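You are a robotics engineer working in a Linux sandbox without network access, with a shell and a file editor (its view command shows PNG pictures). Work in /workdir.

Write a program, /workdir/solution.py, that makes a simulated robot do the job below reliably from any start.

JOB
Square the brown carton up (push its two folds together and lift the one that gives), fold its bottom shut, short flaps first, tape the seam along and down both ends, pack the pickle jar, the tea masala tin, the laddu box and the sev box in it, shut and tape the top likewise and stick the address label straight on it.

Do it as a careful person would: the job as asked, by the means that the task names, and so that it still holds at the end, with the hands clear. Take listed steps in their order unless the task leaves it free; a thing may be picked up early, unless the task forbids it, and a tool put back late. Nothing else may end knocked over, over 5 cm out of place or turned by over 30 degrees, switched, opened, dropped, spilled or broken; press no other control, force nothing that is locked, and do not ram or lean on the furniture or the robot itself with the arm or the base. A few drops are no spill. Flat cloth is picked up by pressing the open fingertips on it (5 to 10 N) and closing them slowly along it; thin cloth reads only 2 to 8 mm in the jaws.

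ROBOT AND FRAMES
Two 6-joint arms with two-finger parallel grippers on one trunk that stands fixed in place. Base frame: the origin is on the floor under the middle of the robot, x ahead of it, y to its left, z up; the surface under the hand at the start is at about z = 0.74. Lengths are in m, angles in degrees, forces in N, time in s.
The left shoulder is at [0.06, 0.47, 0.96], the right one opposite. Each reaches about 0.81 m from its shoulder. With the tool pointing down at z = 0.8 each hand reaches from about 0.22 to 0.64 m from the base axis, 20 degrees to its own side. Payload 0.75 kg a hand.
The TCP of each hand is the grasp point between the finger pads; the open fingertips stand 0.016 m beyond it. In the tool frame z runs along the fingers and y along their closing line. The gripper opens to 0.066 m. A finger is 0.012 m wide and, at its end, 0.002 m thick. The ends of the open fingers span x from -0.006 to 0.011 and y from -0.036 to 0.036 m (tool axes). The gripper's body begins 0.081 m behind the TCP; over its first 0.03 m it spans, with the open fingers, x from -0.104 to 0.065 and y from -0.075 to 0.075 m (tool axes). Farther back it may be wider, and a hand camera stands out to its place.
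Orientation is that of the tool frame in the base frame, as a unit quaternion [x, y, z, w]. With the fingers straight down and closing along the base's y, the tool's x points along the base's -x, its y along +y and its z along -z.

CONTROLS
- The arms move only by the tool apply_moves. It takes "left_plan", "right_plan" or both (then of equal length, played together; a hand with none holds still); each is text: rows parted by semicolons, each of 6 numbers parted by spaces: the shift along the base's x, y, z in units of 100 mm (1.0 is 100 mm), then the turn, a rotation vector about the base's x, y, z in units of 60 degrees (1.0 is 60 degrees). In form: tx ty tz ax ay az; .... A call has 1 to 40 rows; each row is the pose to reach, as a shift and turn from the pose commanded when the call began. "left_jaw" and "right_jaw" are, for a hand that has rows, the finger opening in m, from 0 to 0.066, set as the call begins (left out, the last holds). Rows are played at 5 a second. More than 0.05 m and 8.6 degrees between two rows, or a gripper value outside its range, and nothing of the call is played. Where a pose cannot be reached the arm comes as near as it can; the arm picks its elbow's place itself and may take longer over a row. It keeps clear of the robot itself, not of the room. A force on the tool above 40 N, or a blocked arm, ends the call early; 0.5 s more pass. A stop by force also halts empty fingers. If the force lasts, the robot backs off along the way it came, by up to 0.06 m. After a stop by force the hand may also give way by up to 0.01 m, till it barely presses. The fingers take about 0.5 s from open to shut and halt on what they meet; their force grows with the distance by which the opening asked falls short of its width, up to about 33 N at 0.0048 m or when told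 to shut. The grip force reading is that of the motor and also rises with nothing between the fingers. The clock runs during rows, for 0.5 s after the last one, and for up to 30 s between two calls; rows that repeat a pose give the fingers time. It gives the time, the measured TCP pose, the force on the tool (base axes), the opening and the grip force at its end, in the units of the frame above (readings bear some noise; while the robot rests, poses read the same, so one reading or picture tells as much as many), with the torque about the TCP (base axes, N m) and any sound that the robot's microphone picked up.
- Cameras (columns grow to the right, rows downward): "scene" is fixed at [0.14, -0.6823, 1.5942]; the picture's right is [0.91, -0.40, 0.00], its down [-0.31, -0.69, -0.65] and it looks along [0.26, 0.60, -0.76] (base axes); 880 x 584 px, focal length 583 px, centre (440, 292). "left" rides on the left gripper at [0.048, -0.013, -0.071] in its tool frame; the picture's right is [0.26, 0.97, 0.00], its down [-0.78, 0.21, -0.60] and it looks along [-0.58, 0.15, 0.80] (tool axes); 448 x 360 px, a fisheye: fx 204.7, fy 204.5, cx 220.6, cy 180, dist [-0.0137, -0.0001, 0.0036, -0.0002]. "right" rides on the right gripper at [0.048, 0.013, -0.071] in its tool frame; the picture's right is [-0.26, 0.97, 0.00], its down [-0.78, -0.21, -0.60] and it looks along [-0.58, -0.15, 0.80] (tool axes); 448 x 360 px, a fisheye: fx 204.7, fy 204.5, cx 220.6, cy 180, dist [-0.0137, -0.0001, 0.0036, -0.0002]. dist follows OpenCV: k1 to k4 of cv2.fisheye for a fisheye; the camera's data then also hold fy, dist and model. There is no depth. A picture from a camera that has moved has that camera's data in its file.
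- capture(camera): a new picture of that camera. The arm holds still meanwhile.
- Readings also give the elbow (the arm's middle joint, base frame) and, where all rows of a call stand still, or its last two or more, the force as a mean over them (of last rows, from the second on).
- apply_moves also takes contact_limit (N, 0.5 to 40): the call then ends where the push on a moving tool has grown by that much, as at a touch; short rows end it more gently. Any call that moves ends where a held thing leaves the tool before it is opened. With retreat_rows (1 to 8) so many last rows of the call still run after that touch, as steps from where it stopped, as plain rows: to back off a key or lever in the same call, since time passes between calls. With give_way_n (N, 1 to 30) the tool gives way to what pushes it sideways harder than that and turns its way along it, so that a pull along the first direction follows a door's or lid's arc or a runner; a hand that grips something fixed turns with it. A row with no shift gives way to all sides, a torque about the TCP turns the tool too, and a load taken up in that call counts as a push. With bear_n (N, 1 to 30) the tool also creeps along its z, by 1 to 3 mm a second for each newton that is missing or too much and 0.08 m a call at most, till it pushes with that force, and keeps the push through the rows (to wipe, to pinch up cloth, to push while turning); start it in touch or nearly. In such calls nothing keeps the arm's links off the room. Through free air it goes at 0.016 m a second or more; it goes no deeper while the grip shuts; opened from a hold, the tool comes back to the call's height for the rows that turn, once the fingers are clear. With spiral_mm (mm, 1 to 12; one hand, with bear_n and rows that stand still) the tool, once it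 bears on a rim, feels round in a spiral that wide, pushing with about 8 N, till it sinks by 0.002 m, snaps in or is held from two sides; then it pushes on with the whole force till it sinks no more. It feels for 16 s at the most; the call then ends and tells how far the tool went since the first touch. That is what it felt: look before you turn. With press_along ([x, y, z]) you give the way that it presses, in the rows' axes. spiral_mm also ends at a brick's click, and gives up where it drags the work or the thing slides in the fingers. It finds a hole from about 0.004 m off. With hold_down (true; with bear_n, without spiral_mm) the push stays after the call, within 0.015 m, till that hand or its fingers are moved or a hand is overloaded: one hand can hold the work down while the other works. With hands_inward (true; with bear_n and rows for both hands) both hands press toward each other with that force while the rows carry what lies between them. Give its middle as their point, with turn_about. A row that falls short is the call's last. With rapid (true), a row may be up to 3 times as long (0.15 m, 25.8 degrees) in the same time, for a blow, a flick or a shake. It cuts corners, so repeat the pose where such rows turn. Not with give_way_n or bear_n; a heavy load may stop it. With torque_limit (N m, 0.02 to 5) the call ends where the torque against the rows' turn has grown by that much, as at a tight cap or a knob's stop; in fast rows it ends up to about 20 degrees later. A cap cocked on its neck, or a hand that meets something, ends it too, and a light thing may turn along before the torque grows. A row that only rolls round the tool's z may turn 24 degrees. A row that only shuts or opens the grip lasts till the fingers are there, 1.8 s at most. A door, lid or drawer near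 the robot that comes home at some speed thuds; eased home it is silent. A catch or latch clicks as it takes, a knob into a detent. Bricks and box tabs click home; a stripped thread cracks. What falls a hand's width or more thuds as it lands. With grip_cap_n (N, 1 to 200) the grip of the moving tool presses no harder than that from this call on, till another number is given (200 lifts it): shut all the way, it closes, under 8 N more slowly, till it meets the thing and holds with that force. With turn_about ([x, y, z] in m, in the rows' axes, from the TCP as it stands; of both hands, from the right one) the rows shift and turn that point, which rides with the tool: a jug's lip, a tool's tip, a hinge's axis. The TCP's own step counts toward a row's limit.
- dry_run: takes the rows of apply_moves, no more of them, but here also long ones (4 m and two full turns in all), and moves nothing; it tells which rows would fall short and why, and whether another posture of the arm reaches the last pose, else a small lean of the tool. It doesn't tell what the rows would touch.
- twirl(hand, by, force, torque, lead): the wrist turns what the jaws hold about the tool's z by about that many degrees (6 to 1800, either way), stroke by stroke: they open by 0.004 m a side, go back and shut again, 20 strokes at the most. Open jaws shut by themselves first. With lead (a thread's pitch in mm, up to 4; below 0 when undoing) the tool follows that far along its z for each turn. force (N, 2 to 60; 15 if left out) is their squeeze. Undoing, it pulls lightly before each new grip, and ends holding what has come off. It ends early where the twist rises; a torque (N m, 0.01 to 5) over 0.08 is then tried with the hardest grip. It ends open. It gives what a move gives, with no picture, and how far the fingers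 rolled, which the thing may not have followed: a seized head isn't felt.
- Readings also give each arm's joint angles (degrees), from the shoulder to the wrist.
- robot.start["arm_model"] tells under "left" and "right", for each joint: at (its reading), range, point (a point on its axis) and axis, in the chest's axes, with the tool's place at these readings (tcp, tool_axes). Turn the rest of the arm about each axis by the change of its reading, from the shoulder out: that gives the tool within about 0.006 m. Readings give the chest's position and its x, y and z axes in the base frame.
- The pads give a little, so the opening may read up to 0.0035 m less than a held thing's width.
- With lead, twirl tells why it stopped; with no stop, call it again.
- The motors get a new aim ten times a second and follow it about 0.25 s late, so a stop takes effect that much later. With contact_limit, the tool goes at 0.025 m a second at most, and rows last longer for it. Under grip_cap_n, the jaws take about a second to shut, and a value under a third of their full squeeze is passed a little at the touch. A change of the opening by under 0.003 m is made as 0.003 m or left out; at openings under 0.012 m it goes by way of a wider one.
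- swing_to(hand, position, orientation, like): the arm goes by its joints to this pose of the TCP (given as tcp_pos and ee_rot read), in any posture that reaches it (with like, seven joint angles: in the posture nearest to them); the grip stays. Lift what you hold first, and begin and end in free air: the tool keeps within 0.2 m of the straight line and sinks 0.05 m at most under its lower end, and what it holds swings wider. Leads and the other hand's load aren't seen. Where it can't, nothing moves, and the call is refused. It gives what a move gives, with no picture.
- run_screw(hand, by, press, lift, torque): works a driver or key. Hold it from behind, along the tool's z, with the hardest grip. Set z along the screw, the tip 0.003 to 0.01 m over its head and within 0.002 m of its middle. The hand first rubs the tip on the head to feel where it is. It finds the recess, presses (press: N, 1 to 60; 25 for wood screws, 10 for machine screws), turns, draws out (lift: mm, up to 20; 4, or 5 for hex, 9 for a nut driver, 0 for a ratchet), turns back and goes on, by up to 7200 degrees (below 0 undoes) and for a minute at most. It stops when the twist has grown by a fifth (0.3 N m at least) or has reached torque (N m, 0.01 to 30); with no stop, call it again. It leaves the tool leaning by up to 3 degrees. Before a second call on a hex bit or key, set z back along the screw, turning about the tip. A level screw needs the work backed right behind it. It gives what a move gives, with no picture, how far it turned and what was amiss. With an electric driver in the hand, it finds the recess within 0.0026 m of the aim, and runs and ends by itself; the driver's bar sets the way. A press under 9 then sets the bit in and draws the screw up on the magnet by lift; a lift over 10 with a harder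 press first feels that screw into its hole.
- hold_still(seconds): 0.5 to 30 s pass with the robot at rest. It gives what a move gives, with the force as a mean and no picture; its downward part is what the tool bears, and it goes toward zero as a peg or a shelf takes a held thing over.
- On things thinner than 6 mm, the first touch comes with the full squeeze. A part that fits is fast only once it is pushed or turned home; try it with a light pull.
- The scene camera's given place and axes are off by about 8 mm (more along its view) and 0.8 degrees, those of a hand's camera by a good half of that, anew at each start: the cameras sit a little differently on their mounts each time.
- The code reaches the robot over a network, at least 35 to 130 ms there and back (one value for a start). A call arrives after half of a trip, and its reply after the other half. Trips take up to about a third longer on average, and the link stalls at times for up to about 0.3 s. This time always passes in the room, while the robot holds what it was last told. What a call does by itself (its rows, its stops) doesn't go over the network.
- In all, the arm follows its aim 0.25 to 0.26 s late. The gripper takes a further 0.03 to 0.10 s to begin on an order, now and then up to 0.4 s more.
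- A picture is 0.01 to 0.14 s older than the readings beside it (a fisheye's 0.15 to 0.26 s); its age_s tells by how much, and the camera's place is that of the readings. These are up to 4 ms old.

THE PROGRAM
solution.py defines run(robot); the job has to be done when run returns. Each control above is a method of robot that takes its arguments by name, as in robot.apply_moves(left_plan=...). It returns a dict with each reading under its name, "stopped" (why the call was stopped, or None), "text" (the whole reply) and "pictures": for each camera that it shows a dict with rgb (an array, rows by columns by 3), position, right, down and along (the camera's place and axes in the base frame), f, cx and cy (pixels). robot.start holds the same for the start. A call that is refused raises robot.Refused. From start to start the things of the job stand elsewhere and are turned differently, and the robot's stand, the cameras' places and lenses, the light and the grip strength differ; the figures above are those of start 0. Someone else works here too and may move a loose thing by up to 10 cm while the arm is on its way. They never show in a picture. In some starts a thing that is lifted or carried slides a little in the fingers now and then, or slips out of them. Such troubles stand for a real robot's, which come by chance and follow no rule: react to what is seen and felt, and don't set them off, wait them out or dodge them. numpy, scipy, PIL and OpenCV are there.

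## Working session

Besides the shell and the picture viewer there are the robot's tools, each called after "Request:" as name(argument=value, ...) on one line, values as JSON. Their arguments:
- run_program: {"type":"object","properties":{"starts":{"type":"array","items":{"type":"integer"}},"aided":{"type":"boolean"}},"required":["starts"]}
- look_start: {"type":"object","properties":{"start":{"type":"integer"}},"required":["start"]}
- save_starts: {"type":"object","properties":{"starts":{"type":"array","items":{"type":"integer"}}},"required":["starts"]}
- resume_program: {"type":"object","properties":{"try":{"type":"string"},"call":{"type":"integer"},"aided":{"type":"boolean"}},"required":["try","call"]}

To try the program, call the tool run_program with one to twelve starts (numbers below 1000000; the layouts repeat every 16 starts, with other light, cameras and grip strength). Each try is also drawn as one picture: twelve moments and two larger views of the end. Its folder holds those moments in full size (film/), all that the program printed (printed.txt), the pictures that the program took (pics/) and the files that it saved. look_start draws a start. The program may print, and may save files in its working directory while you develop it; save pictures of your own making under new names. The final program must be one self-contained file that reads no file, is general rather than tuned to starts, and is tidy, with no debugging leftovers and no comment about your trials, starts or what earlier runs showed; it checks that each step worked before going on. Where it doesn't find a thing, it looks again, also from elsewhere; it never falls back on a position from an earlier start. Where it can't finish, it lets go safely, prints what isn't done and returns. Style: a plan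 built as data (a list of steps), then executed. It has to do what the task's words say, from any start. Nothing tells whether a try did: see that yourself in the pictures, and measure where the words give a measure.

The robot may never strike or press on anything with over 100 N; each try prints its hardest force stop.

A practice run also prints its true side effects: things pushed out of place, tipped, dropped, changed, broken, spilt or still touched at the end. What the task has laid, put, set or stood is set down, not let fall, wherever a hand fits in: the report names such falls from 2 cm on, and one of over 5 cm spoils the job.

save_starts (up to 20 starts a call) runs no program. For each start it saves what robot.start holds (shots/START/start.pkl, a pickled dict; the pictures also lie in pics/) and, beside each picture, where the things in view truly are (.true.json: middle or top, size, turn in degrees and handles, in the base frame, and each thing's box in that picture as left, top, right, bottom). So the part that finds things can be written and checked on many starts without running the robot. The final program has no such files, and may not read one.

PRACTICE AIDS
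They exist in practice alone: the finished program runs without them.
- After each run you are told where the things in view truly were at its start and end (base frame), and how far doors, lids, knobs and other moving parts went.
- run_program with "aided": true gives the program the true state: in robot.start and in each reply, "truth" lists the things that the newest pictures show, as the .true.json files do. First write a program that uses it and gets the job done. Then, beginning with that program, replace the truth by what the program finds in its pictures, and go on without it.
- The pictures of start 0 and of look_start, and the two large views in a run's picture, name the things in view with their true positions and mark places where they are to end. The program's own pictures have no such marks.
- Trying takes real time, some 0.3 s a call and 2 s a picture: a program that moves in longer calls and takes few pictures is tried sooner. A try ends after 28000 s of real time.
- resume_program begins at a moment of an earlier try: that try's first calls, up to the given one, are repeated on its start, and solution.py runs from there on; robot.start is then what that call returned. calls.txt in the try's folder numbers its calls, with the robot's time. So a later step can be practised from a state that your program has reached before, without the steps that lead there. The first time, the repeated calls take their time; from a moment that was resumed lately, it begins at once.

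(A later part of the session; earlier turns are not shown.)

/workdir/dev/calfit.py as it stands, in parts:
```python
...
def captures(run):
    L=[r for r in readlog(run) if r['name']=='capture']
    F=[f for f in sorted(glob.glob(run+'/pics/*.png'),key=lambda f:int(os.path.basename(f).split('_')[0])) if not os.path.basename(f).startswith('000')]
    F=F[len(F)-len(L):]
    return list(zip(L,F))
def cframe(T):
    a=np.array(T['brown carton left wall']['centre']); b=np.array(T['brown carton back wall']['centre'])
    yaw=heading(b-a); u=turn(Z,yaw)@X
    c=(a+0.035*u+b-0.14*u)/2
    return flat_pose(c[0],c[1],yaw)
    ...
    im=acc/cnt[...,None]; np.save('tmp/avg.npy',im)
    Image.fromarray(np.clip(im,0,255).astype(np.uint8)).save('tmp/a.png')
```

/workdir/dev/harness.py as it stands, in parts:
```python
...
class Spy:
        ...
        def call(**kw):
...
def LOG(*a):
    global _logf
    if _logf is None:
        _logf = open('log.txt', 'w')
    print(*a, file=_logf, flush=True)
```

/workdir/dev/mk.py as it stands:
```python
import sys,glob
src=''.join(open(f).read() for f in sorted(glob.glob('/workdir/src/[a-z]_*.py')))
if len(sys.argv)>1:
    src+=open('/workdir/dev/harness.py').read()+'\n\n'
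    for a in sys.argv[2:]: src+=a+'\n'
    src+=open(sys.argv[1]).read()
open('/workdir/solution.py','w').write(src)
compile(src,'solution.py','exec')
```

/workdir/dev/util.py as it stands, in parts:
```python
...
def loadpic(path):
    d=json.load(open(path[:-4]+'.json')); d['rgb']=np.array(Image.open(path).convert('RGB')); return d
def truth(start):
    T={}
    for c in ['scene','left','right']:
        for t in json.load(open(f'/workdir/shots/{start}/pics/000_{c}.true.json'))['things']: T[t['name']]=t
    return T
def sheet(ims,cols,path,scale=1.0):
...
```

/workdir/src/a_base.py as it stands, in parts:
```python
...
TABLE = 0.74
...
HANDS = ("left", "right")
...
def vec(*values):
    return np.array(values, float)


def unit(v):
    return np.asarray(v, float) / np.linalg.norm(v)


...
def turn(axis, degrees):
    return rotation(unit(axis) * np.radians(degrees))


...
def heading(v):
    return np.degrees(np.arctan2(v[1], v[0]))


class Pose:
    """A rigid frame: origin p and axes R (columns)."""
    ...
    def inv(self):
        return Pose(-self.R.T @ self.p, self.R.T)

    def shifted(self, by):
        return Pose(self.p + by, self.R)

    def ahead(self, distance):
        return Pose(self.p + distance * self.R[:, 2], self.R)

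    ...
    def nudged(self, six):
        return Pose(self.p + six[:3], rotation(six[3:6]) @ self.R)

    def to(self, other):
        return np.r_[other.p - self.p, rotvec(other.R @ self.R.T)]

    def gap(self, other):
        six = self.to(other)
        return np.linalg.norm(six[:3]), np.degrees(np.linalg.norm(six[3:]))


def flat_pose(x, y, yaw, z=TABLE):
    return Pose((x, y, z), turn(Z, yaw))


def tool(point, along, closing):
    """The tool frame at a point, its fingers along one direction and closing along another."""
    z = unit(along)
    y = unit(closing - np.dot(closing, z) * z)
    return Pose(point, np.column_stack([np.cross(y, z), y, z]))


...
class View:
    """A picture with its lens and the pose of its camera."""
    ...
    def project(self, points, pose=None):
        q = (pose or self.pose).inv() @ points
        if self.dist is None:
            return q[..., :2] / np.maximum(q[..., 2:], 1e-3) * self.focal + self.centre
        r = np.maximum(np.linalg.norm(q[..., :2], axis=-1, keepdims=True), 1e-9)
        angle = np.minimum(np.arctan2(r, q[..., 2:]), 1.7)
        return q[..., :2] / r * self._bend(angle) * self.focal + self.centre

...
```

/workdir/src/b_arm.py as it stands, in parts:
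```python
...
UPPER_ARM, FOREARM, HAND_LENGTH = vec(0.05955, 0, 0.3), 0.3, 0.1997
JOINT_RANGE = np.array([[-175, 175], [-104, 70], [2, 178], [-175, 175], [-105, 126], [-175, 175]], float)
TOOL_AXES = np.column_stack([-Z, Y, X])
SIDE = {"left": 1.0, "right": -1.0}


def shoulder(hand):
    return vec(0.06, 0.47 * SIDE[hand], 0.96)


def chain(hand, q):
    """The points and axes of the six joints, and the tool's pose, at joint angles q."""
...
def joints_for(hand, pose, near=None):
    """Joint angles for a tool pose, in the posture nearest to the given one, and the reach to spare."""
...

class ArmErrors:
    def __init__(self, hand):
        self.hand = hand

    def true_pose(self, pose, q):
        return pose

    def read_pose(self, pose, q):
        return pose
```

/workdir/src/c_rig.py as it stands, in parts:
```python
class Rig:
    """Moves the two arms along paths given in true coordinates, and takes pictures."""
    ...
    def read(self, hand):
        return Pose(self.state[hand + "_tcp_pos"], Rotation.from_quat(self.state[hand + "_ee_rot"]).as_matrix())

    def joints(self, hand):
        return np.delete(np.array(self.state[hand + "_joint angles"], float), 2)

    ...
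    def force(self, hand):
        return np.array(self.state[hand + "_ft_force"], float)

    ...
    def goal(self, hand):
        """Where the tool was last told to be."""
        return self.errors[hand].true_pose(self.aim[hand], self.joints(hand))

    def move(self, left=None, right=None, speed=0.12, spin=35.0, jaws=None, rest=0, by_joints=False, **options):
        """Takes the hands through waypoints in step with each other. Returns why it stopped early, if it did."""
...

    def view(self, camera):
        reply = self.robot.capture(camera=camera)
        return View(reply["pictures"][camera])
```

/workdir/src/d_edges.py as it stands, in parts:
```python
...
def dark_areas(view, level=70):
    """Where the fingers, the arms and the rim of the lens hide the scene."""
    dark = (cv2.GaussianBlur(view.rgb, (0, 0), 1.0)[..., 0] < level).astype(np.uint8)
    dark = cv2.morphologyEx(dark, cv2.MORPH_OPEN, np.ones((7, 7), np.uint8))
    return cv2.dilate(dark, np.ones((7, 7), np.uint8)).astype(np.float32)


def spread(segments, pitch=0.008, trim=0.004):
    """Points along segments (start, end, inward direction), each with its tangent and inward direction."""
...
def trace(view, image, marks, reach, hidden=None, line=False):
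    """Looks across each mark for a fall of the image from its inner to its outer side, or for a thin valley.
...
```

```bash
cd /workdir; python3 - <<'E'
s=open('src/b_arm.py').read()
s=s[:s.index('class ArmErrors')]
s+='''def jacobian(hand, q, point=None):
    """How a point of the tool shifts and turns per degree of each joint."""
    points, axes, pose = chain(hand, q)
    return np.radians(np.c_[np.cross(axes, (pose.p if point is None else point) - points), axes].T)


class ArmErrors:
    """What lies between an arm's readings and the truth: the joints' zeros and the camera's seat."""

    SPREAD = np.r_[1.5, 0.4, 0.6, 3.0, 3.0, 4.0, [0.004] * 3, [0.008] * 3]

    def __init__(self, hand, values=None):
        self.hand = hand
        self.values = np.zeros(12) if values is None else values

    def true_pose(self, read, q):
        return chain(self.hand, q + self.values[:6])[2] @ chain(self.hand, q)[2].inv() @ read

    def read_pose(self, pose, q):
        return chain(self.hand, q - self.values[:6])[2] @ chain(self.hand, q)[2].inv() @ pose

    def true_camera(self, read, q):
        nominal = chain(self.hand, q)[2]
        return chain(self.hand, q + self.values[:6])[2] @ (nominal.inv() @ read).nudged(self.values[6:])
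'''
open('src/b_arm.py','w').write(s)
s=open('src/c_rig.py').read()
s=s[:s.index('    def view(self')]
s+='''    def view(self, camera):
        view = View(self.robot.capture(camera=camera)["pictures"][camera])
        if camera in HANDS:
            view.read, view.joints = view.pose, self.joints(camera)
            view.pose = self.errors[camera].true_camera(view.read, view.joints)
        return view
'''
open('src/c_rig.py','w').write(s)
E
cat > src/e_flat.py <<'E'


# ---------------------------------------------------------------- the flat carton and the calibration on it

LENGTH, WIDTH, HEIGHT, FLAP, BOARD = 0.21, 0.14, 0.096, 0.07, 0.0035


def card_colour(view):
    """1 where the picture has the colour of brown card, else 0."""
    r, g, b = np.moveaxis(cv2.GaussianBlur(view.rgb, (0, 0), 1.0).astype(np.float32), 2, 0)
    total = r + g + b + 30
    return (((r - g) / total > 0.03) & ((g - b) / total > 0.025) & ((g - b) / total < 0.15)).astype(np.float32)


def from_above(view, image, z, centre, half, pitch):
    """The image laid on a level, rows along x and columns along y; 0 outside the picture."""
    xs, ys = (centre[i] + np.arange(-half[i], half[i] + 1e-9, pitch) for i in (0, 1))
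    points = np.stack(np.broadcast_arrays(xs[:, None], ys[None, :], z), -1)
    pixels = view.project(points).astype(np.float32)
    return cv2.remap(image, pixels[..., 0], pixels[..., 1], cv2.INTER_LINEAR), points


def flat_marks():
    """The outline and the creases of the flat carton's upper layer; x runs along it from the short wall."""
    def at(u, v):
        return vec(u, v, min(0.0125, 0.0076 + (u + 0.175) / 28))
    edges = [(at(-0.1746, -0.044), at(-0.1746, 0.044), X), (at(0.175, -0.044), at(0.175, 0.044), -X)]
    lines = []
    for s in (-1, 1):
        edges += [(at(-0.172, s * 0.1145), at(-0.038, s * 0.1145), -s * Y),
                  (at(-0.032, s * 0.118), at(0.172, s * 0.118), -s * Y),
                  (at(-0.172, s * 0.05), at(-0.172, s * 0.114), X),
                  (at(0.1717, s * 0.05), at(0.1717, s * 0.118), -X)]
        lines += [(at(-0.172, s * 0.0439), at(-0.038, s * 0.0439), Y),
                  (at(-0.032, s * 0.0478), at(0.172, s * 0.0478), Y),
                  (at(-0.035, s * 0.05), at(-0.035, s * 0.112), X)]
    return spread(edges), spread(lines)


def placed(marks, pose):
    return np.stack([pose @ marks[:, 0], marks[:, 1] @ pose.R.T, marks[:, 2] @ pose.R.T], 1)


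def search_flat(view):
    """The flat carton's rough pose by its colour and size, and how well they match (1 at best)."""
    pitch = 0.006
    evidence = (2 * card_colour(view) - 1) * (1 - dark_areas(view))
    plan, points = from_above(view, evidence, TABLE + 0.01, (0.42, 0.0), (0.45, 0.55), pitch)
    grid = np.stack(np.meshgrid(*[np.arange(-40, 41) * pitch] * 2, indexing="ij"), -1)
    best = (-1.0, None)
    for yaw in range(-140, -39, 4):
        outside = (np.abs(grid @ turn(Z, yaw)[:2, :2]) - (0.175, 0.117)).max(-1)
        template = (outside < 0).astype(np.float32) - ((outside > 0) & (outside < 0.025))
        score = cv2.filter2D(plan, -1, template / np.abs(template).sum(), borderType=cv2.BORDER_CONSTANT)
        i, j = np.unravel_index(score.argmax(), score.shape)
        if score[i, j] > best[0]:
            best = (score[i, j], flat_pose(*points[i, j, :2], yaw))
    return best[1], best[0]


def resect_flat(view, carton):
    """The camera's pose in the flat carton's frame and that pose's covariance, or None."""
    edges, lines = (placed(marks, carton) for marks in flat_marks())
    rgb, hidden, first = view.rgb.astype(np.float32), dark_areas(view), view.pose
    chroma = 500 * (rgb[..., 0] - rgb[..., 1]) / (rgb.sum(2) + 30)
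    for reach in (18, 12, 7, 4, 3, 2.5):
        if reach > 3:
            finds = [(edges, *trace(view, chroma, edges, reach, hidden), 12)]
        else:
            finds = [(edges, *trace(view, rgb[..., 0] - 0.5 * rgb[..., 2], edges, reach, hidden), 12),
                     (lines, *trace(view, rgb.mean(2), lines, reach, hidden, line=True), 3)]
        marks, found, normal = (np.concatenate([f[k][f[3] > f[4]] for f in finds]) for k in range(3))

        def misfit(six):
            gaps = ((view.project(marks[:, 0], first.nudged(six)) - found) * normal).sum(1)
            return np.r_[gaps, six * np.repeat([12, 3], 3) * reach]
        fit = least_squares(misfit, first.to(view.pose), loss="cauchy", f_scale=reach / 6, x_scale=0.01)
        view.pose = first.nudged(fit.x)
    seen, view.pose = view.pose, first
    if (np.abs(fit.fun[:-6]) < 0.7).sum() < 110:
        return None
    axes = np.kron(np.eye(2), carton.R)
    return carton.inv() @ seen, axes.T @ np.linalg.inv(fit.jac.T @ fit.jac) @ axes * 0.25


def solve_errors(sightings, carton):
    """The errors of both arms and the carton's pose that explain the sightings, and each one's misfit."""
    floor = np.diag([0.0004 ** 2] * 3 + [0.0012 ** 2] * 3)
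    weights = [np.linalg.inv(np.linalg.cholesky(s["covariance"] + floor)) for s in sightings]

    def unpack(x):
        errors = {hand: ArmErrors(hand, x[12 * i:12 * i + 12] * ArmErrors.SPREAD) for i, hand in enumerate(HANDS)}
        return errors, carton.nudged(vec(x[24], x[25], 0, 0, 0, 5 * x[26]) * 0.05)

    def misfit(x):
        errors, pose = unpack(x)
        return np.concatenate([w @ s["camera"].to(pose.inv() @ errors[s["hand"]].true_camera(s["read"], s["joints"]))
                               for w, s in zip(weights, sightings)] + [x])
    fit = least_squares(misfit, np.zeros(27), loss="soft_l1", f_scale=2.0, max_nfev=25)
    return *unpack(fit.x), np.linalg.norm(fit.fun[:-27].reshape(-1, 6), axis=1)


def sight_flat(view, hand):
    rough, score = search_flat(view)
    result = resect_flat(view, rough) if score > 0.35 else None
    if result is None:
        return None
    return dict(hand=hand, read=view.read, joints=view.joints, camera=result[0], covariance=result[1], rough=rough)


def survey_poses(hand, target, mount, count):
    """Tool poses that look at a target from many sides and so tell most about the arm's errors."""
    gaze = mount.R @ unit(vec(0, -0.3, 1))
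    toward = heading(target - shoulder(hand))
    choices = []
    for lean, swing, roll, distance in np.array(np.meshgrid(
            (10, 30, 50), range(-120, 121, 40), range(-120, 121, 30), (0.22, 0.3))).reshape(4, -1).T:
        R = turn(Z, toward + swing) @ turn(Y, 90 - lean) @ turn(X, roll - swing) @ TOOL_AXES
        pose = Pose(target - R @ (distance * gaze + mount.p), R)
        q, spare = joints_for(hand, pose)
        body = pose @ HAND_CORNERS
        if (spare > 0.02 and abs(q[3]) < 80 and abs(q[5]) < 125 and 25 < q[4] < 105 and (R @ gaze)[2] < -0.7
                and body[:, 2].min() > 0.87 and (body[:, 0] - 0.5 * (body[:, 2] - TABLE)).max() < 0.48
                and body[:, 0].min() > 0.17):
            effect = np.c_[jacobian(hand, q, pose @ mount.p), np.kron(np.eye(2), R)] * ArmErrors.SPREAD
            choices.append((pose, q, effect / np.repeat([0.0015, 0.003], 3)[:, None]))
    known, chosen = np.eye(12), []
    for _ in range(count):
        choice = choices.pop(int(np.argmax([np.linalg.slogdet(known + c[2].T @ c[2])[1] for c in choices])))
        known += choice[2].T @ choice[2]
        chosen.append(choice)
    return [c[0] for c in sorted(chosen, key=lambda c: c[1][5] + 0.5 * c[1][3])]
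E
python3 - <<'E'
s=open('/workdir/src/b_arm.py').read()
s=s.replace('''SIDE = {"left": 1.0, "right": -1.0}
''','''SIDE = {"left": 1.0, "right": -1.0}
HAND_CORNERS = np.array([(x, y, z) for x in (-0.104, 0.065) for y in (-0.075, 0.075) for z in (-0.081, -0.16)]
                        + [(0, -0.036, 0.016), (0, 0.036, 0.016)])
''')
open('/workdir/src/b_arm.py','w').write(s)
E
cat > tmp/t.py <<'E'
import sys; sys.path.insert(0,'/workdir/dev')
from calfit import *
import time
for run,s in [('runs/004_start8',8),('runs/004_start3',3)]:
    S=[]; t=time.time()
    for rec,f in captures(run):
        h=rec['kw']['camera']; v=View(loadpic(f)); v.read=v.pose; v.joints=np.delete(rec['state'][h+'_joint angles'],2)
        S.append(sight_flat(v,h))
    print(sum(x is None for x in S),time.time()-t)
    C=cframe(truth(s))@Pose((0.07,0,0)); print(C.p)
    for sub in (slice(None),slice(0,None,4),slice(1,None,4),slice(2,None,4)):
        t=time.time(); SS=[x for x in S[sub] if x]
        E,c,m=solve_errors(SS,SS[0]['rough'])
        if sub==slice(None): E0=E
        dev={h:np.array([E[h].true_pose(chain(h,x['joints'])[2],x['joints']).p-E0[h].true_pose(chain(h,x['joints'])[2],x['joints']).p for x in S if x and x['hand']==h]) for h in HANDS}
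        print(c.p,heading(c.R[:,0]).round(2),np.median(m).round(1),m.max().round(1),[E[h].values[:6].round(1) for h in HANDS],[np.abs(dev[h]).max(0) for h in HANDS],round(time.time()-t,1))
d=pickle.load(open('shots/0/start.pkl','rb'))
for h in HANDS:
    T=Pose(d[h+'_tcp_pos'],Rotation.from_quat(d[h+'_ee_rot']).as_matrix()); M=T.inv()@View(d['pictures'][h]).pose
    for tgt in (vec(.47,-.14,.75),vec(.43,.1,.75)):
        print(h,tgt); print(np.array([np.r_[joints_for(h,p)[0].round(0),p.p.round(2)] for p in survey_poses(h,tgt,M,6)]))
E
python3 tmp/t.py
```

```text
1 6.619563102722168
[0.4246 0.02   0.74  ]
[0.4232 0.0163 0.74  ] -90.33 4.0 6.5 [array([ 0. , -0.3,  0.1,  1.7, -0.9, -5.9]), array([-0.1,  0.1,  0. , -0.6,  0.7,  2.2])] [array([0., 0., 0.]), array([0., 0., 0.])] 5.2
[0.423  0.0168 0.74  ] -90.23 3.7 5.7 [array([-0. , -0.5,  0.5,  1.7, -1.1, -5.9]), array([-0. ,  0. , -0. , -0.7,  0.7,  2.2])] [array([0.0009, 0.0013, 0.0008]), array([0.0006, 0.0005, 0.0004])] 1.3
[0.4233 0.016  0.74  ] -90.29 4.1 5.9 [array([ 0. , -0.1, -0.1,  1.7, -0.8, -5.8]), array([-0.2,  0.1, -0. , -0.6,  0.7,  2.1])] [array([0.0006, 0.0008, 0.0009]), array([0.0004, 0.0003, 0.0002])] 1.5
[0.4216 0.0173 0.74  ] -90.25 3.1 6.3 [array([-0. , -0.6,  0.7,  1.8, -1.2, -5.7]), array([ 0. ,  0.1, -0. , -0.6,  0.7,  2.3])] [array([0.0015, 0.0015, 0.0015]), array([0.0015, 0.0012, 0.0004])] 1.6
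1 6.291368007659912
[ 0.4246 -0.08    0.74  ]
[ 0.4302 -0.081   0.74  ] -89.91 2.7 6.8 [array([ 0.2,  0.1,  0.3, -0.2, -2.2,  3.7]), array([ 1.4,  0.2,  0. , -3.9, -2.7,  2.4])] [array([0., 0., 0.]), array([0., 0., 0.])] 4.8
[ 0.4309 -0.0814  0.74  ] -89.96 2.7 4.2 [array([ 0.2, -0. ,  0.3, -0.3, -2.2,  3.7]), array([ 1.3,  0.1,  0. , -3.9, -2.7,  2.4])] [array([0.0001, 0.0002, 0.0008]), array([0.0006, 0.0006, 0.0003])] 1.2
[ 0.4301 -0.0823  0.74  ] -89.98 2.9 4.2 [array([ 0.3, -0.1,  0.3, -0.2, -2.3,  3.7]), array([ 1.4,  0.2,  0.1, -3.9, -2.6,  2.5])] [array([0.0009, 0.0008, 0.0014]), array([0.0004, 0.0008, 0.0005])] 1.7
[ 0.4308 -0.0807  0.74  ] -89.83 2.4 3.5 [array([ 0.1,  0.3,  0. , -0.2, -2.2,  3.7]), array([ 1.4,  0.1,  0. , -3.9, -2.8,  2.4])] [array([0.0011, 0.0006, 0.0014]), array([0.0003, 0.0002, 0.0008])] 1.7
left [ 0.47 -0.14  0.75]
[[ 50.    37.    66.     4.    48.   -97.     0.45  -0.01   0.93]
 [ 67.    43.    56.   -26.    64.   -21.     0.36  -0.06   0.92]
 [ 45.    43.    57.    26.    64.   -10.     0.44  -0.01   0.92]
 [ 47.    45.    49.    24.    67.    25.     0.43  -0.03   0.93]
 [ 62.    37.    66.    -4.    47.    67.     0.36  -0.07   0.92]
 [ 62.    42.    54.    -3.    54.    97.     0.38  -0.09   0.94]]
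left [0.43 0.1  0.75]
[[  63.     42.     52.    -30.     91.   -122.      0.39    0.04    0.96]
 [  63.     34.     64.    -30.     87.    -89.      0.38    0.07    0.96]
 [  18.     32.     77.     29.     82.    -73.      0.47    0.23    0.92]
 [  58.     29.     70.    -10.     81.     55.      0.35    0.07    0.95]
 [  57.     42.     47.    -10.     91.    112.      0.38    0.03    0.95]
 [  12.     17.    110.     63.     55.     88.      0.45    0.24    0.92]]
right [ 0.47 -0.14  0.75]
[[  68.     53.     44.    -47.    100.   -111.      0.39   -0.04    0.92]
 [  69.     46.     58.    -46.     96.    -76.      0.37   -0.06    0.93]
 [  20.      5.    117.     36.     47.    -31.      0.4    -0.25    0.92]
 [  65.     18.     98.    -34.     55.    124.      0.34   -0.09    0.92]
 [  36.     42.     44.     10.     93.    108.      0.48   -0.12    0.97]
 [   6.     18.    109.     63.     55.     88.      0.47   -0.28    0.92]]
right [0.43 0.1  0.75]
[[ 51.    26.    85.     5.    40.   -99.     0.41  -0.03   0.93]
 [ 44.    30.    78.    29.    56.   -16.     0.4   -0.03   0.92]
 [ 47.    32.    73.    27.    58.    19.     0.39  -0.01   0.93]
 [ 63.    26.    85.    -5.    40.    69.     0.32   0.03   0.93]
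 [ 63.    30.    76.    -4.    45.    98.     0.34   0.05   0.94]
 [ 34.    41.    69.    54.    57.   111.     0.48  -0.03   0.92]]
```

```bash
cd /workdir; cat >> src/e_flat.py <<'E'


def parked(hand):
    return tool(vec(0.33, 0.43 * SIDE[hand], 1.02), -Z, Y)


def calibrate(rig):
    """Looks at the flat carton from many sides with both hands and sets the arms' errors. Returns its pose."""
    sightings, carton = [], None
    mounts = {hand: rig.read(hand).inv() @ View(rig.robot.start["pictures"][hand]).pose for hand in HANDS}
    rig.move(left=parked("left"), right=tool(vec(0.33, -0.08, 1.02), -Z, Y), speed=0.2, by_joints=True, rest=1)
    carton, score = search_flat(rig.view("right"))
    for hand in ("right", "left"):
        for pose in survey_poses(hand, carton.p, mounts[hand], 7):
            rig.move(**{hand: pose}, speed=0.2, spin=40, by_joints=True, rest=2)
            sighting = sight_flat(rig.view(hand), hand)
            if sighting:
                sightings.append(sighting)
        rig.move(**{hand: parked(hand)}, speed=0.2, spin=40, by_joints=True)
    rig.errors, carton, misfits = solve_errors(sightings, carton)
    LOG('calibrated', carton.p, heading(carton.R[:, 0]), misfits.round(1), [rig.errors[h].values for h in HANDS])
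    return carton
E
cat >> dev/harness.py <<'E'


def save_state(robot, **things):
    """Keeps what the program knows, for resume_program from this call."""
    def enc(o):
        if isinstance(o, Rig):
            return {k: v for k, v in o.__dict__.items() if k not in ('robot', 'state')}
        return o
    import copyreg
    sys.modules['solmod'] = _module()
    pickle.dump({k: _plain(enc(v)) for k, v in things.items()}, open(f'state_{robot.n}.pkl', 'wb'))
    LOG('== state saved at call', robot.n, robot.tag, 't', robot.last['time_s'])


def _module():
    import types
    return types.ModuleType('solmod')


def _plain(o):
    if isinstance(o, dict):
        return {k: _plain(v) for k, v in o.items()}
    if isinstance(o, (list, tuple)):
        return type(o)(_plain(v) for v in o)
    if hasattr(o, '__dict__') and type(o).__name__ in globals() and not isinstance(o, np.ndarray):
        return {'__cls__': type(o).__name__, **{k: _plain(v) for k, v in o.__dict__.items() if k not in ('robot', 'state', 'rig')}}
    return o


def _live(o):
    if isinstance(o, dict):
        d = {k: _live(v) for k, v in o.items() if k != '__cls__'}
        if '__cls__' in o:
            obj = object.__new__(globals()[o['__cls__']]); obj.__dict__.update(d); return obj
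        return d
    if isinstance(o, (list, tuple)):
        return type(o)(_live(v) for v in o)
    return o


def load_state(rig):
    d = _live(pickle.load(open(f'/workdir/runs/{RESUME_TRY}/state_{RESUME_CALL}.pkl', 'rb')))
    rig.__dict__.update(d.pop('rig'))
    return d
E
cat > dev/e_ctl.py <<'E'
def run(robot):
    robot=Spy(robot); rig=Rig(robot)
    C=calibrate(rig)
    save_state(robot,rig=rig,C=C)
    h='right'
    T=tool(C@vec(-0.03,0.0,0.12),unit(vec(0.3,0.45,-1)),X)
    rig.move(right=T,by_joints=True,rest=2,jaws={'right':0})
    def rep(tag):
        LOG(tag,robot.n,((rig.pose(h).p-T.p)*1000).round(1),np.degrees(T.to(rig.pose(h))[3:]).round(1),(joints_for(h,rig.aim[h])[0]-rig.joints(h)).round(1),rig.force(h),rig.state['right_torque'])
    rep('at')
    for s in (1,3):
        rig.state=robot.hold_still(seconds=s); rep('hold')
    for ax in (Z,X):
        for k in (1,2,3,4,5,6,5,4,3,2,1,0,-1,-2,-1,0):
            rig.move(right=T.shifted(ax*0.005*k)); rep(f'{k*5}')
    # touch the table in front of the tray
    T=tool(vec(0.42,C.p[1]+0.0,0.80),unit(vec(0.3,0.45,-1)),X)
    rig.move(right=T,rest=2); rep('above')
    for k in range(1,11):
        st=rig.move(right=T.shifted(-Z*0.008*k),rest=2); rep(f'down {k*8}'); LOG('   tip',rig.pose(h).ahead(0.016).p)
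    rig.move(right=T,rest=2); rep('above')
    st=rig.move(right=T.shifted(-Z*0.08),speed=0.03,contact_limit=3); rep('contact'); LOG('   tip',rig.pose(h).ahead(0.016).p,rig.state['text'][:300])
    rig.move(right=rig.goal(h),rest=3); rep('stay')
    rig.move(right=T,rest=2); rep('above')
E
python3 dev/mk.py dev/e_ctl.py
```

```text
(no output)
```

Request:
run_program(starts=[8])

```text
start 8: the program ran to its end; ended at 105 s after 82 calls; force stops 0; side effects: none; picture: runs/005_start8/film.png
truly, at the start (base frame, m): brown carton middle [0.424, 0.09, 0.742], turned -90.0 degrees; pickle jar middle [0.429, 0.327, 0.78], turned 140.0 degrees; brown carton inside top [0.382, 0.09, 0.813], turned -90.0 degrees; tea masala tin middle [0.365, 0.398, 0.779], turned 126.0 degrees; laddu box middle [0.506, 0.395, 0.764], turned 135.0 degrees; sev box middle [0.442, 0.467, 0.766], turned 135.0 degrees; address label middle [0.393, -0.395, 0.815], turned -90.0 degrees; brown carton back bottom flap middle [0.341, -0.05, 0.751], turned to 0.0 degrees (shut 90.0, open 0.0); brown carton back wall middle [0.425, -0.05, 0.751], turned to 178.0 degrees (shut 90.0, open 0.0); brown carton front bottom flap middle [0.341, 0.09, 0.742], turned to 0.0 degrees (shut 90.0, open 0.0); brown carton left bottom flap middle [0.345, 0.125, 0.748], turned to 0.0 degrees (shut 90.0, open 0.0); brown carton left wall middle [0.424, 0.125, 0.748], turned to 2.0 degrees (shut 90.0, open 0.0); brown carton back top flap middle [0.508, -0.05, 0.751], turned to 0.0 degrees (shut 90.0, open 0.0); brown carton front top flap middle [0.508, 0.09, 0.742], turned to 0.0 degrees (shut 90.0, open 0.0); brown carton left top flap middle [0.504, 0.125, 0.748], turned to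 0.0 degrees (shut 90.0, open 0.0); yellow tray middle [0.438, 0.399, 0.746], turned 132.0 degrees
truly, at the end (base frame, m): brown carton middle [0.423, 0.088, 0.742], turned -90.0 degrees; pickle jar middle [0.429, 0.327, 0.78], turned 140.0 degrees; brown carton inside top [0.381, 0.088, 0.813], turned -90.0 degrees; tea masala tin middle [0.365, 0.398, 0.779], turned 126.0 degrees; laddu box middle [0.506, 0.395, 0.764], turned 135.0 degrees; sev box middle [0.442, 0.467, 0.766], turned 135.0 degrees; address label middle [0.393, -0.395, 0.815], turned -90.0 degrees; brown carton back wall middle [0.423, -0.052, 0.751], turned to 178.0 degrees (shut 90.0, open 0.0); brown carton back bottom flap middle [0.339, -0.052, 0.751], turned to 0.0 degrees (shut 90.0, open 0.0); brown carton front bottom flap middle [0.339, 0.088, 0.742], turned to 0.1 degrees (shut 90.0, open 0.0); brown carton left wall middle [0.423, 0.123, 0.748], turned to 2.0 degrees (shut 90.0, open 0.0); brown carton back top flap middle [0.507, -0.052, 0.751], turned to 0.0 degrees (shut 90.0, open 0.0); brown carton front top flap middle [0.507, 0.087, 0.742], turned to 0.1 degrees (shut 90.0, open 0.0); brown carton left bottom flap middle [0.343, 0.123, 0.748], turned to 0.0 degrees (shut 90.0, open 0.0); brown carton left top flap middle [0.503, 0.123, 0.748], turned to 0.0 degrees (shut 90.0, open 0.0); red tape gun middle [0.46, -0.254, 0.769], turned 0.0 degrees
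truly, parts that move: brown carton back bottom flap turns from 90 (shut) to 0 (open) degrees: 0 at the start, 0 to 0 on the way, 0 at the end; brown carton back wall turns from 90 (shut) to 0 (open) degrees: 178 at the start, 178 to 178 on the way, 178 at the end; brown carton front bottom flap turns from 90 (shut) to 0 (open) degrees: 0 at the start, 0 to 0.1 on the way, 0.1 at the end; brown carton left bottom flap turns from 90 (shut) to 0 (open) degrees: 0 at the start, 0 to 0 on the way, 0 at the end; brown carton left wall turns from 90 (shut) to 0 (open) degrees: 2 at the start, 2 to 2 on the way, 2 at the end; brown carton back top flap turns from 90 (shut) to 0 (open) degrees: 0 at the start, 0 to 0 on the way, 0 at the end; brown carton front top flap turns from 90 (shut) to 0 (open) degrees: 0 at the start, 0 to 0.1 on the way, 0.1 at the end; brown carton left top flap turns from 90 (shut) to 0 (open) degrees: 0 at the start, 0 to 0 on the way, 0 at the end
```

```bash
cd /workdir; cat $(ls -d runs/* | tail -1)/log.txt
```

```text
calibrated [0.4245 0.0162 0.74  ] -90.44033455670386 [2.4 1.7 4.1 2.7 3.4 2.9 5.  2.3 5.3 5.6 4.5 4.9 4.6 3.6] [array([-0.0503, -0.0137, -0.2041,  1.7091, -0.8489, -5.944 , -0.003 ,  0.0024, -0.0017,  0.0026, -0.0007,  0.0006]), array([-0.2611, -0.1236,  0.0872, -0.5819,  0.6539,  2.1643, -0.0024,  0.0004,  0.0029, -0.0027,  0.0004,  0.0004])]
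== state saved at call 32  t 48.1
at 33 [-3.  -3.8  6.2] [-2.  -0.2 -1.1] [-0.6  0.7  0.5  2.6 -2.7 -2.7] [-2.7 -3.8  0.4] [-0.06, 0.06, -0.01]
hold 34 [-2.9 -3.4  6.4] [-1.9 -0.1 -1. ] [-0.6  0.6  0.6  2.6 -2.7 -2.7] [-2.6 -3.9  1. ] [-0.06, 0.07, 0.03]
hold 35 [-2.6 -2.7  6.8] [-1.8 -0.2 -1. ] [-0.7  0.6  0.8  2.6 -2.6 -2.7] [-1.9 -3.1  0.8] [-0.09, 0.03, -0.01]
5 36 [-2.8 -2.9  6.7] [-1.9 -0.1 -1. ] [-0.7  0.1  0.5  2.5 -2.1 -2.7] [-2.8 -3.6 -0.9] [0.08, -0.02, 0.04]
10 37 [-3.4 -3.9  6.7] [-2.4  0.1 -0.9] [-0.7 -0.2  0.3  2.5 -2.1 -2.7] [-2.9 -3.6  0.2] [0.07, -0.07, 0.0]
15 38 [-4.  -4.6  7.1] [-2.7  0.5 -0.9] [-0.7 -0.6  0.2  2.5 -2.  -2.6] [-2.2 -2.9 -1.2] [0.02, -0.04, 0.02]
20 39 [-3.4 -3.5 11.5] [-2.8  0.4 -1.1] [-0.7 -0.8  0.7  2.5 -2.2 -2.6] [-2.9 -3.9 -1. ] [0.06, -0.06, -0.04]
25 40 [-3.6 -4.4 13.4] [-3.   0.6 -1. ] [-0.7 -1.2  0.7  2.5 -2.4 -2.6] [-2.2 -1.  -1.4] [0.06, -0.06, -0.04]
30 41 [-4.  -4.8 14.7] [-3.3  0.8 -1. ] [-0.7 -1.5  0.7  2.5 -2.3 -2.6] [-1.4 -1.4 -1.1] [0.06, -0.08, 0.01]
25 42 [-3.4 -3.9 15.6] [-3.   0.6 -1. ] [-0.7 -1.2  1.1  2.5 -2.8 -2.6] [-0.1  1.3 -0.1] [-0.07, 0.07, 0.01]
20 43 [-2.  -1.9 16.7] [-2.3  0.1 -1.1] [-0.7 -0.8  1.5  2.5 -2.7 -2.6] [1.3 2.2 0.1] [-0.1, 0.03, -0.01]
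15 44 [-1.  -0.6 16.6] [-1.8 -0.2 -1.1] [-0.7 -0.5  1.7  2.5 -2.6 -2.6] [1.7 2.4 1.5] [-0.07, 0.01, -0.03]
10 45 [-1.2 -1.1 13.4] [-1.8 -0.2 -1. ] [-0.7 -0.1  1.3  2.5 -2.5 -2.6] [1.5 2.5 1.3] [-0.09, 0.04, 0.01]
5 46 [-0.7  0.4 13.9] [-1.4 -0.5 -1. ] [-0.7  0.2  1.7  2.5 -2.6 -2.6] [0.5 1.6 0.7] [-0.08, 0.06, 0.02]
0 47 [-0.6  0.1 10.7] [-1.3 -0.6 -1. ] [-0.7  0.5  1.5  2.6 -2.6 -2.6] [1.  1.1 1.6] [-0.07, 0.04, 0.02]
-5 48 [-1.  -0.6  6. ] [-1.3 -0.6 -1. ] [-0.7  0.7  1.1  2.6 -2.4 -2.6] [0.4 2.  1.7] [-0.1, 0.04, -0.05]
-10 49 [-1.4 -1.   1.6] [-1.3 -0.6 -1. ] [-0.6  1.   0.8  2.6 -2.4 -2.6] [0.4 0.7 1.9] [-0.12, 0.04, -0.02]
-5 50 [-2.1 -2.   0.6] [-1.5 -0.4 -0.9] [-0.6  0.5  0.6  2.6 -2.  -2.6] [-1.6 -2.8  0. ] [0.12, -0.08, 0.0]
0 51 [-2.8 -3.2  0.7] [-2.  -0.  -0.9] [-0.6  0.1  0.5  2.6 -2.2 -2.6] [-2.8 -4.3  0.6] [0.09, -0.02, -0.02]
5 52 [ 1.1 -2.7  6. ] [-1.6 -0.3 -0.9] [-0.7  0.7  0.1  2.5 -2.1 -2.7] [-4.2 -5.2 -0.7] [0.04, -0.01, -0.02]
10 53 [ 5.9 -2.9  5.5] [-1.6 -0.6 -0.9] [-0.8  0.9 -0.3  2.8 -1.5 -2.7] [-3.4 -5.7  0.1] [0.08, -0.05, -0.02]
15 54 [11.4 -1.7  4.8] [-1.5 -0.6 -0.8] [-0.8  0.7  0.   2.9 -1.5 -2.8] [-4.9 -5.1 -0.6] [0.05, -0.02, 0.0]
20 55 [16.  -2.7  5.3] [-1.7 -0.5 -0.9] [-0.8  0.8 -0.2  2.8 -1.5 -2.6] [-3.6 -6.3  0.1] [0.06, -0.06, 0.03]
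25 56 [20.9 -2.2  4.4] [-1.6 -0.6 -0.9] [-0.8  0.8 -0.3  2.9 -1.3 -2.7] [-3.8 -5.6 -0.6] [0.06, -0.07, 0.02]
30 57 [26.  -2.1  5.1] [-1.7 -0.5 -0.9] [-0.9  0.8 -0.2  2.8 -1.5 -2.7] [-3.7 -5.1  0. ] [0.03, -0.04, 0.02]
25 58 [25.3 -2.9  1.5] [-1.8 -0.4 -0.9] [-0.5 -0.   0.8  2.6 -1.8 -2.3] [1.1 1.9 0.9] [-0.05, 0.09, 0.01]
20 59 [20.4 -2.7 -2.9] [-2.2 -0.2 -0.8] [-0.5 -0.8  1.5  2.6 -2.1 -2.3] [2.7 3.6 0.3] [-0.06, 0.08, 0.01]
15 60 [ 14.2  -3.3 -11.3] [-2.7  0.3 -0.9] [-0.4 -1.5  1.3  2.7 -2.1 -2.4] [ 3.5  4.2 -0.5] [-0.02, 0.05, 0.0]
10 61 [  9.4  -4.4 -18.3] [-3.2  0.7 -1. ] [-0.4 -2.2  1.5  2.6 -2.1 -2.3] [ 4.1  4.9 -1.1] [-0.04, 0.07, 0.0]
5 62 [  3.6  -4.8 -21.5] [-3.5  0.7 -0.9] [-0.5 -2.5  1.3  2.7 -2.1 -2.5] [ 4.4  7.  -1.3] [-0.07, 0.06, 0.0]
0 63 [ -1.   -5.  -20.5] [-3.3  0.7 -1. ] [-0.5 -2.3  1.3  2.8 -2.1 -2.5] [ 4.1  6.  -1.1] [-0.05, 0.07, -0.01]
-5 64 [ -5.8  -5.7 -19.7] [-3.4  0.6 -1. ] [-0.4 -2.2  1.1  2.8 -2.  -2.4] [ 4.7  5.4 -1.5] [-0.07, 0.08, -0.03]
-10 65 [-11.8  -5.5 -18.2] [-3.4  0.5 -0.8] [-0.5 -2.   1.   2.8 -2.1 -2.5] [ 4.5  5.1 -0.7] [-0.06, 0.04, -0.01]
-5 66 [-10.5  -3.9 -15.3] [-3.2  0.3 -0.8] [-0.9 -1.4  0.3  3.  -1.7 -2.9] [-0.8 -1.6 -0.9] [0.06, -0.06, 0.02]
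0 67 [-4.4 -3.  -7.6] [-2.5 -0.1 -0.8] [-0.9 -0.7  0.4  3.  -1.8 -2.9] [-2.  -3.5 -1.3] [0.06, -0.05, -0.01]
above 68 [-6.  -2.2 -6.7] [-2.4  0.1 -0.6] [-1.  -0.5  0.3  3.8 -1.7 -4.1] [ 2.   2.4 -0.6] [-0.12, 0.02, -0.01]
down 8 69 [-4.4 -0.6 -5.7] [-1.8 -0.3 -0.6] [-1.   0.3  0.3  3.9 -1.8 -4.1] [ 1.4  1.9 -0.4] [-0.11, 0.04, -0.01]
   tip [0.42   0.0214 0.7801]
down 16 70 [-2.7  0.3 -5.8] [-1.3 -0.8 -0.6] [-0.9  1.2  0.1  3.9 -1.7 -4.1] [1.7 1.3 2. ] [-0.09, 0.06, -0.01]
   tip [0.4218 0.0224 0.78  ]
down 24 71 [ -2.4  -0.1 -13.4] [-1.3 -0.8 -0.6] [-0.8  1.2  0.   3.9 -1.6 -4.1] [-0.2  0.7  1.3] [-0.1, 0.04, -0.03]
   tip [0.4221 0.022  0.7725]
down 32 72 [ -1.6  -0.4 -21.6] [-1.3 -0.8 -0.6] [-0.7  1.3 -0.1  4.  -1.7 -4.1] [-0.7 -0.5  1. ] [-0.08, 0.03, 0.0]
   tip [0.4228 0.0218 0.7643]
down 40 73 [ -2.4  -1.3 -31.5] [-1.3 -0.7 -0.6] [-0.7  1.2 -0.2  4.1 -1.6 -4.2] [-2.  -0.7  2.2] [-0.08, 0.04, 0.01]
   tip [0.4221 0.0209 0.7544]
down 48 74 [ -0.8   0.8 -31.8] [-0.6 -1.2 -0.7] [-0.7  2.  -0.4  4.2 -1.3 -4.3] [-3.4 -3.3  8.4] [-0.11, 0.06, 0.02]
   tip [0.4238 0.0231 0.7541]
down 56 75 [  0.4   2.4 -32.3] [-0.1 -1.5 -0.7] [-0.7  2.8 -0.6  4.3 -1.3 -4.4] [-4.8 -6.2 13.4] [-0.11, 0.06, -0.03]
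   tip [0.4251 0.0248 0.7537]
down 64 76 [  1.4   4.1 -32.4] [ 0.3 -1.8 -0.6] [-0.7  3.6 -0.7  4.5 -1.4 -4.5] [ -7.4 -10.5  18.6] [-0.13, 0.09, -0.01]
   tip [0.4262 0.0266 0.7537]
down 72 77 [  3.7   6.4 -32.7] [ 1.1 -2.4 -0.6] [-0.7  4.4 -0.9  4.6 -1.  -4.7] [ -9.3 -11.3  23.4] [-0.13, 0.1, 0.02]
   tip [0.4286 0.0291 0.7536]
down 80 78 [  6.    9.9 -32.8] [ 1.9 -3.1 -0.7] [-0.7  5.  -0.7  4.7 -0.8 -4.8] [ -8.6 -13.3  27.3] [-0.09, 0.1, 0.02]
   tip [0.431  0.0328 0.7536]
above 79 [ -5.6  -5.8 -16.6] [-3.   0.5 -0.6] [-0.7 -1.3 -0.   3.5 -1.2 -3.6] [ 3.1  3.7 -2.8] [0.03, -0.03, -0.01]
  [80] stopped: stopped in row 6 (right hand): the force on the tool changed by as much as was asked; the commanded pose now lies on the row's line, as far along as the tool got
contact 80 [ -3.7  -3.3 -20.6] [-2.1 -0.3 -0.6] [ 0.   0.  -0.1 -0.1  0.1  0.1] [-1.  -0.4 -1.3] [0.04, -0.1, 0.0]
   tip [0.4207 0.0186 0.7652] time_s: 102.8
left_tcp_pos: [0.3317, 0.4283, 1.021]
left_ee_rot: [-0.001, 1.0, -0.001, 0.0]
left_ft_force: [0.0, -0.6, 0.2]
left_torque: [0.03, 0.08, -0.01]
left_width: 0.0661
left_grip_force: 0.1
left_joint angles: [8.6, -15.3, 0.0, 113.8, 0.1, 81.6, 8.7]
left_elbow: [0.0392, 0.473, 1.2652]
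right_t
stay 81 [ -4.3  -3.6 -20.6] [-2.2  0.  -0.7] [ 0.   0.  -0.1 -0.4 -0.   0.4] [1.2 1.8 0.4] [0.0, -0.02, 0.0]
above 82 [ -4.9  -4.9 -15.5] [-1.6  1.4 -0.4] [-0.1 -1.2 -0.2  0.  -0.6 -0.4] [-0.7 -0.1 -2.6] [0.05, -0.06, 0.0]
```

```bash
cd /workdir; cat > src/c_rig.py <<'E'


def friction_band(q):
    """How far each joint's order must lead its angle, in degrees, to move it backward and forward."""
    lever = (np.linalg.norm(UPPER_ARM) * np.sin(np.radians(q[1] + 11.2)) + FOREARM * np.sin(np.radians(q[1] + q[2]))) / 0.55
    half = vec(0.25, 0.4 + 1.0 * lever, 0.55, 0.22, 0.3, 0.2)
    middle = vec(0, -0.6 * lever, 0, 0, 0, 0)
    return middle - half, middle + half


class Rig:
    """Moves the two arms along paths given in true coordinates, and takes pictures."""

    def __init__(self, robot):
        self.robot = robot
        self.state = robot.start
        self.errors = {hand: ArmErrors(hand) for hand in HANDS}
        self.aim, self.wish, self.lead = {}, {}, {hand: np.zeros(6) for hand in HANDS}
        for hand in HANDS:
            self.sync(hand)

    def read(self, hand):
        return Pose(self.state[hand + "_tcp_pos"], Rotation.from_quat(self.state[hand + "_ee_rot"]).as_matrix())

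    def joints(self, hand):
        return np.delete(np.array(self.state[hand + "_joint angles"], float), 2)

    def width(self, hand):
        return self.state[hand + "_width"]

    def force(self, hand):
        return np.array(self.state[hand + "_ft_force"], float)

    def pose(self, hand):
        """Where the tool truly is."""
        return self.errors[hand].true_pose(self.read(hand), self.joints(hand))

    def goal(self, hand):
        """Where the tool was last told to be."""
        return chain(hand, self.wish[hand] + self.errors[hand].values[:6])[2]

    def sync(self, hand):
        """Takes the arm's present place as the one it was told, so that the next move makes up for the rest."""
        self.wish[hand] = joints_for(hand, self.read(hand), self.joints(hand))[0]
        self.aim[hand] = chain(hand, self.wish[hand] + self.lead[hand])[2]

    def move(self, left=None, right=None, speed=0.12, spin=35.0, jaws=None, rest=0, by_joints=False, free=True,
             **options):
        """Takes the hands through waypoints in step with each other. Returns why it stopped early, if it did.

        free names the hands that end in free air (True: all that move)."""
        ways = {hand: [way] if isinstance(way, Pose) else list(way)
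                for hand, way in zip(HANDS, (left, right)) if way is not None}
        free = list(ways) if free is True else free or ()
        for hand in jaws or ():
            ways.setdefault(hand, [self.goal(hand)])
        count = max(len(way) for way in ways.values())
        ways = {hand: [self.goal(hand)] + way + [way[-1]] * (count - len(way)) for hand, way in ways.items()}
        rows = self._orders(self._paced(ways, min(speed / 5, 0.04), min(spin / 5, 7.0), by_joints))
        rows += [rows[-1]] * rest
        options.update({hand + "_jaw": float(np.clip(width, 0, 0.066)) for hand, width in (jaws or {}).items()})
        size = int(np.ceil(len(rows) / np.ceil(len(rows) / 40)))
        for first in range(0, len(rows), size):
            stopped = self._play(rows[first:first + size], options)
            if stopped:
                return stopped
        LOG('   mv', self.robot.n, *[(h[0], (self.goal(h).to(self.pose(h)) * np.repeat([1000, 57.3], 3)).round(0).astype(int).tolist(), self.force(h).round(0).astype(int).tolist()) for h in ways])
        for hand in free:
            self.sync(hand)
        return None

    def settle(self, left=None, right=None, within=0.002, tries=3, **options):
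        """Moves to poses in free air and corrects till the hands are there."""
        targets = {hand: pose for hand, pose in zip(HANDS, (left, right)) if pose is not None}
        stopped = self.move(**targets, rest=1, **options)
        for _ in range(tries):
            off = {hand: pose for hand, pose in targets.items()
                   if (np.array(self.pose(hand).gap(pose)) > (within, 600 * within)).any()}
            if stopped or not off:
                break
            stopped = self.move(**off, speed=0.04, rest=1)
        return stopped

    def _paced(self, ways, stride, swing, by_joints):
        """True joint angles at even paces along the ways."""
        dense = {hand: [way[0]] for hand, way in ways.items()}
        for hand, way in ways.items():
            q = self.wish[hand] + self.errors[hand].values[:6]
            for b in way[1:]:
                start, q = q, joints_for(hand, b, q)[0]
                parts = np.linspace(0, 1, 25)[1:] if by_joints else [1.0]
                dense[hand] += [chain(hand, start + t * (q - start))[2] if t < 1 else b for t in parts]
        costs = np.max([[max(a.gap(b)[0] / stride, a.gap(b)[1] / swing, 1e-6) for a, b in zip(way, way[1:])]
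                        for way in dense.values()], axis=0)
        clock = np.r_[0, np.cumsum(costs)]
        ticks = np.linspace(0, clock[-1], int(np.ceil(clock[-1])) + 1)[1:]
        paces = {hand: [self.wish[hand] + self.errors[hand].values[:6]] for hand in ways}
        for place in np.interp(ticks, clock, np.arange(len(clock))):
            for hand, way in dense.items():
                i = min(int(place), len(way) - 2)
                pose = way[i].nudged((place - i) * way[i].to(way[i + 1]))
                q, spare = joints_for(hand, pose, paces[hand][-1])
                if spare < 0.004 or (q < JOINT_RANGE[:, 0] + 3).any() or (q > JOINT_RANGE[:, 1] - 3).any():
                    LOG('   !! limit', hand, q.round(0), round(spare, 3))
                paces[hand].append(q)
        return paces

    def _orders(self, paces):
        """Rows of (pose to order, angles wished, lead), with each joint led by what its friction takes."""
        rows = [{hand: (self.aim[hand], self.wish[hand], self.lead[hand]) for hand in paces}]
        for k in range(1, len(next(iter(paces.values())))):
            row = {}
            for hand, angles in paces.items():
                wish = angles[k] - self.errors[hand].values[:6]
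                lead = np.clip(rows[-1][hand][2] + 4 * (angles[k] - angles[k - 1]), *friction_band(wish))
                row[hand] = (chain(hand, wish + lead)[2], wish, lead)
            last = rows[-1]
            parts = int(np.max([np.array(last[hand][0].gap(row[hand][0])) / (0.048, 8.3) for hand in row])) + 1
            rows += [{hand: (last[hand][0].nudged(t * last[hand][0].to(row[hand][0])), *row[hand][1:]) for hand in row}
                     for t in np.arange(1, parts + 1) / parts]
        return rows[1:]

    def _play(self, rows, options):
        scale = np.repeat([10.0, 3 / np.pi], 3)
        plans = {hand + "_plan": ";".join(" ".join(f"{v:.5f}" for v in self.aim[hand].to(row[hand][0]) * scale)
                                          for row in rows) for hand in rows[0]}
        self.state = self.robot.apply_moves(**plans, **options)
        stopped = self.state["stopped"]
        for hand, last in rows[-1].items():
            self.aim[hand], self.wish[hand], self.lead[hand] = last
            if stopped:
                self.lead[hand] = np.zeros(6)
                self.sync(hand)
        return stopped

    def view(self, camera):
        view = View(self.robot.capture(camera=camera)["pictures"][camera])
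        if camera in HANDS:
            view.read, view.joints = view.pose, self.joints(camera)
            view.pose = self.errors[camera].true_camera(view.read, view.joints)
        return view
E
cat > tmp/t.py <<'E'
import sys; sys.path.insert(0,'/workdir/dev')
from calfit import *
ims=[]
for s in [0,2,5,7,10,11,13,9]:
    v=View(loadpic(f'shots/{s}/pics/000_scene.png'))
    im,pts=from_above(v,v.rgb,0.74,(0.5,-0.05),(0.45,0.7),0.003)
    im=im[::-1,::-1].copy()
    for x in np.arange(0.1,0.95,0.1):
        r=int(round((0.95-x)/0.003)); im[r,::3]=(0,0,255); cv2.putText(im,f'{x:.1f}',(2,r-2),0,0.35,(255,0,0))
    for y in np.arange(-0.7,0.65,0.1):
        c=int(round((0.65-y)/0.003)); im[::3,c]=(0,0,255); cv2.putText(im,f'{y:.1f}',(c+1,295),0,0.3,(255,0,0))
    ims.append(im)
sheet(ims,4,'tmp/a.png')
E
python3 tmp/t.py
```

```text
(no output)
```

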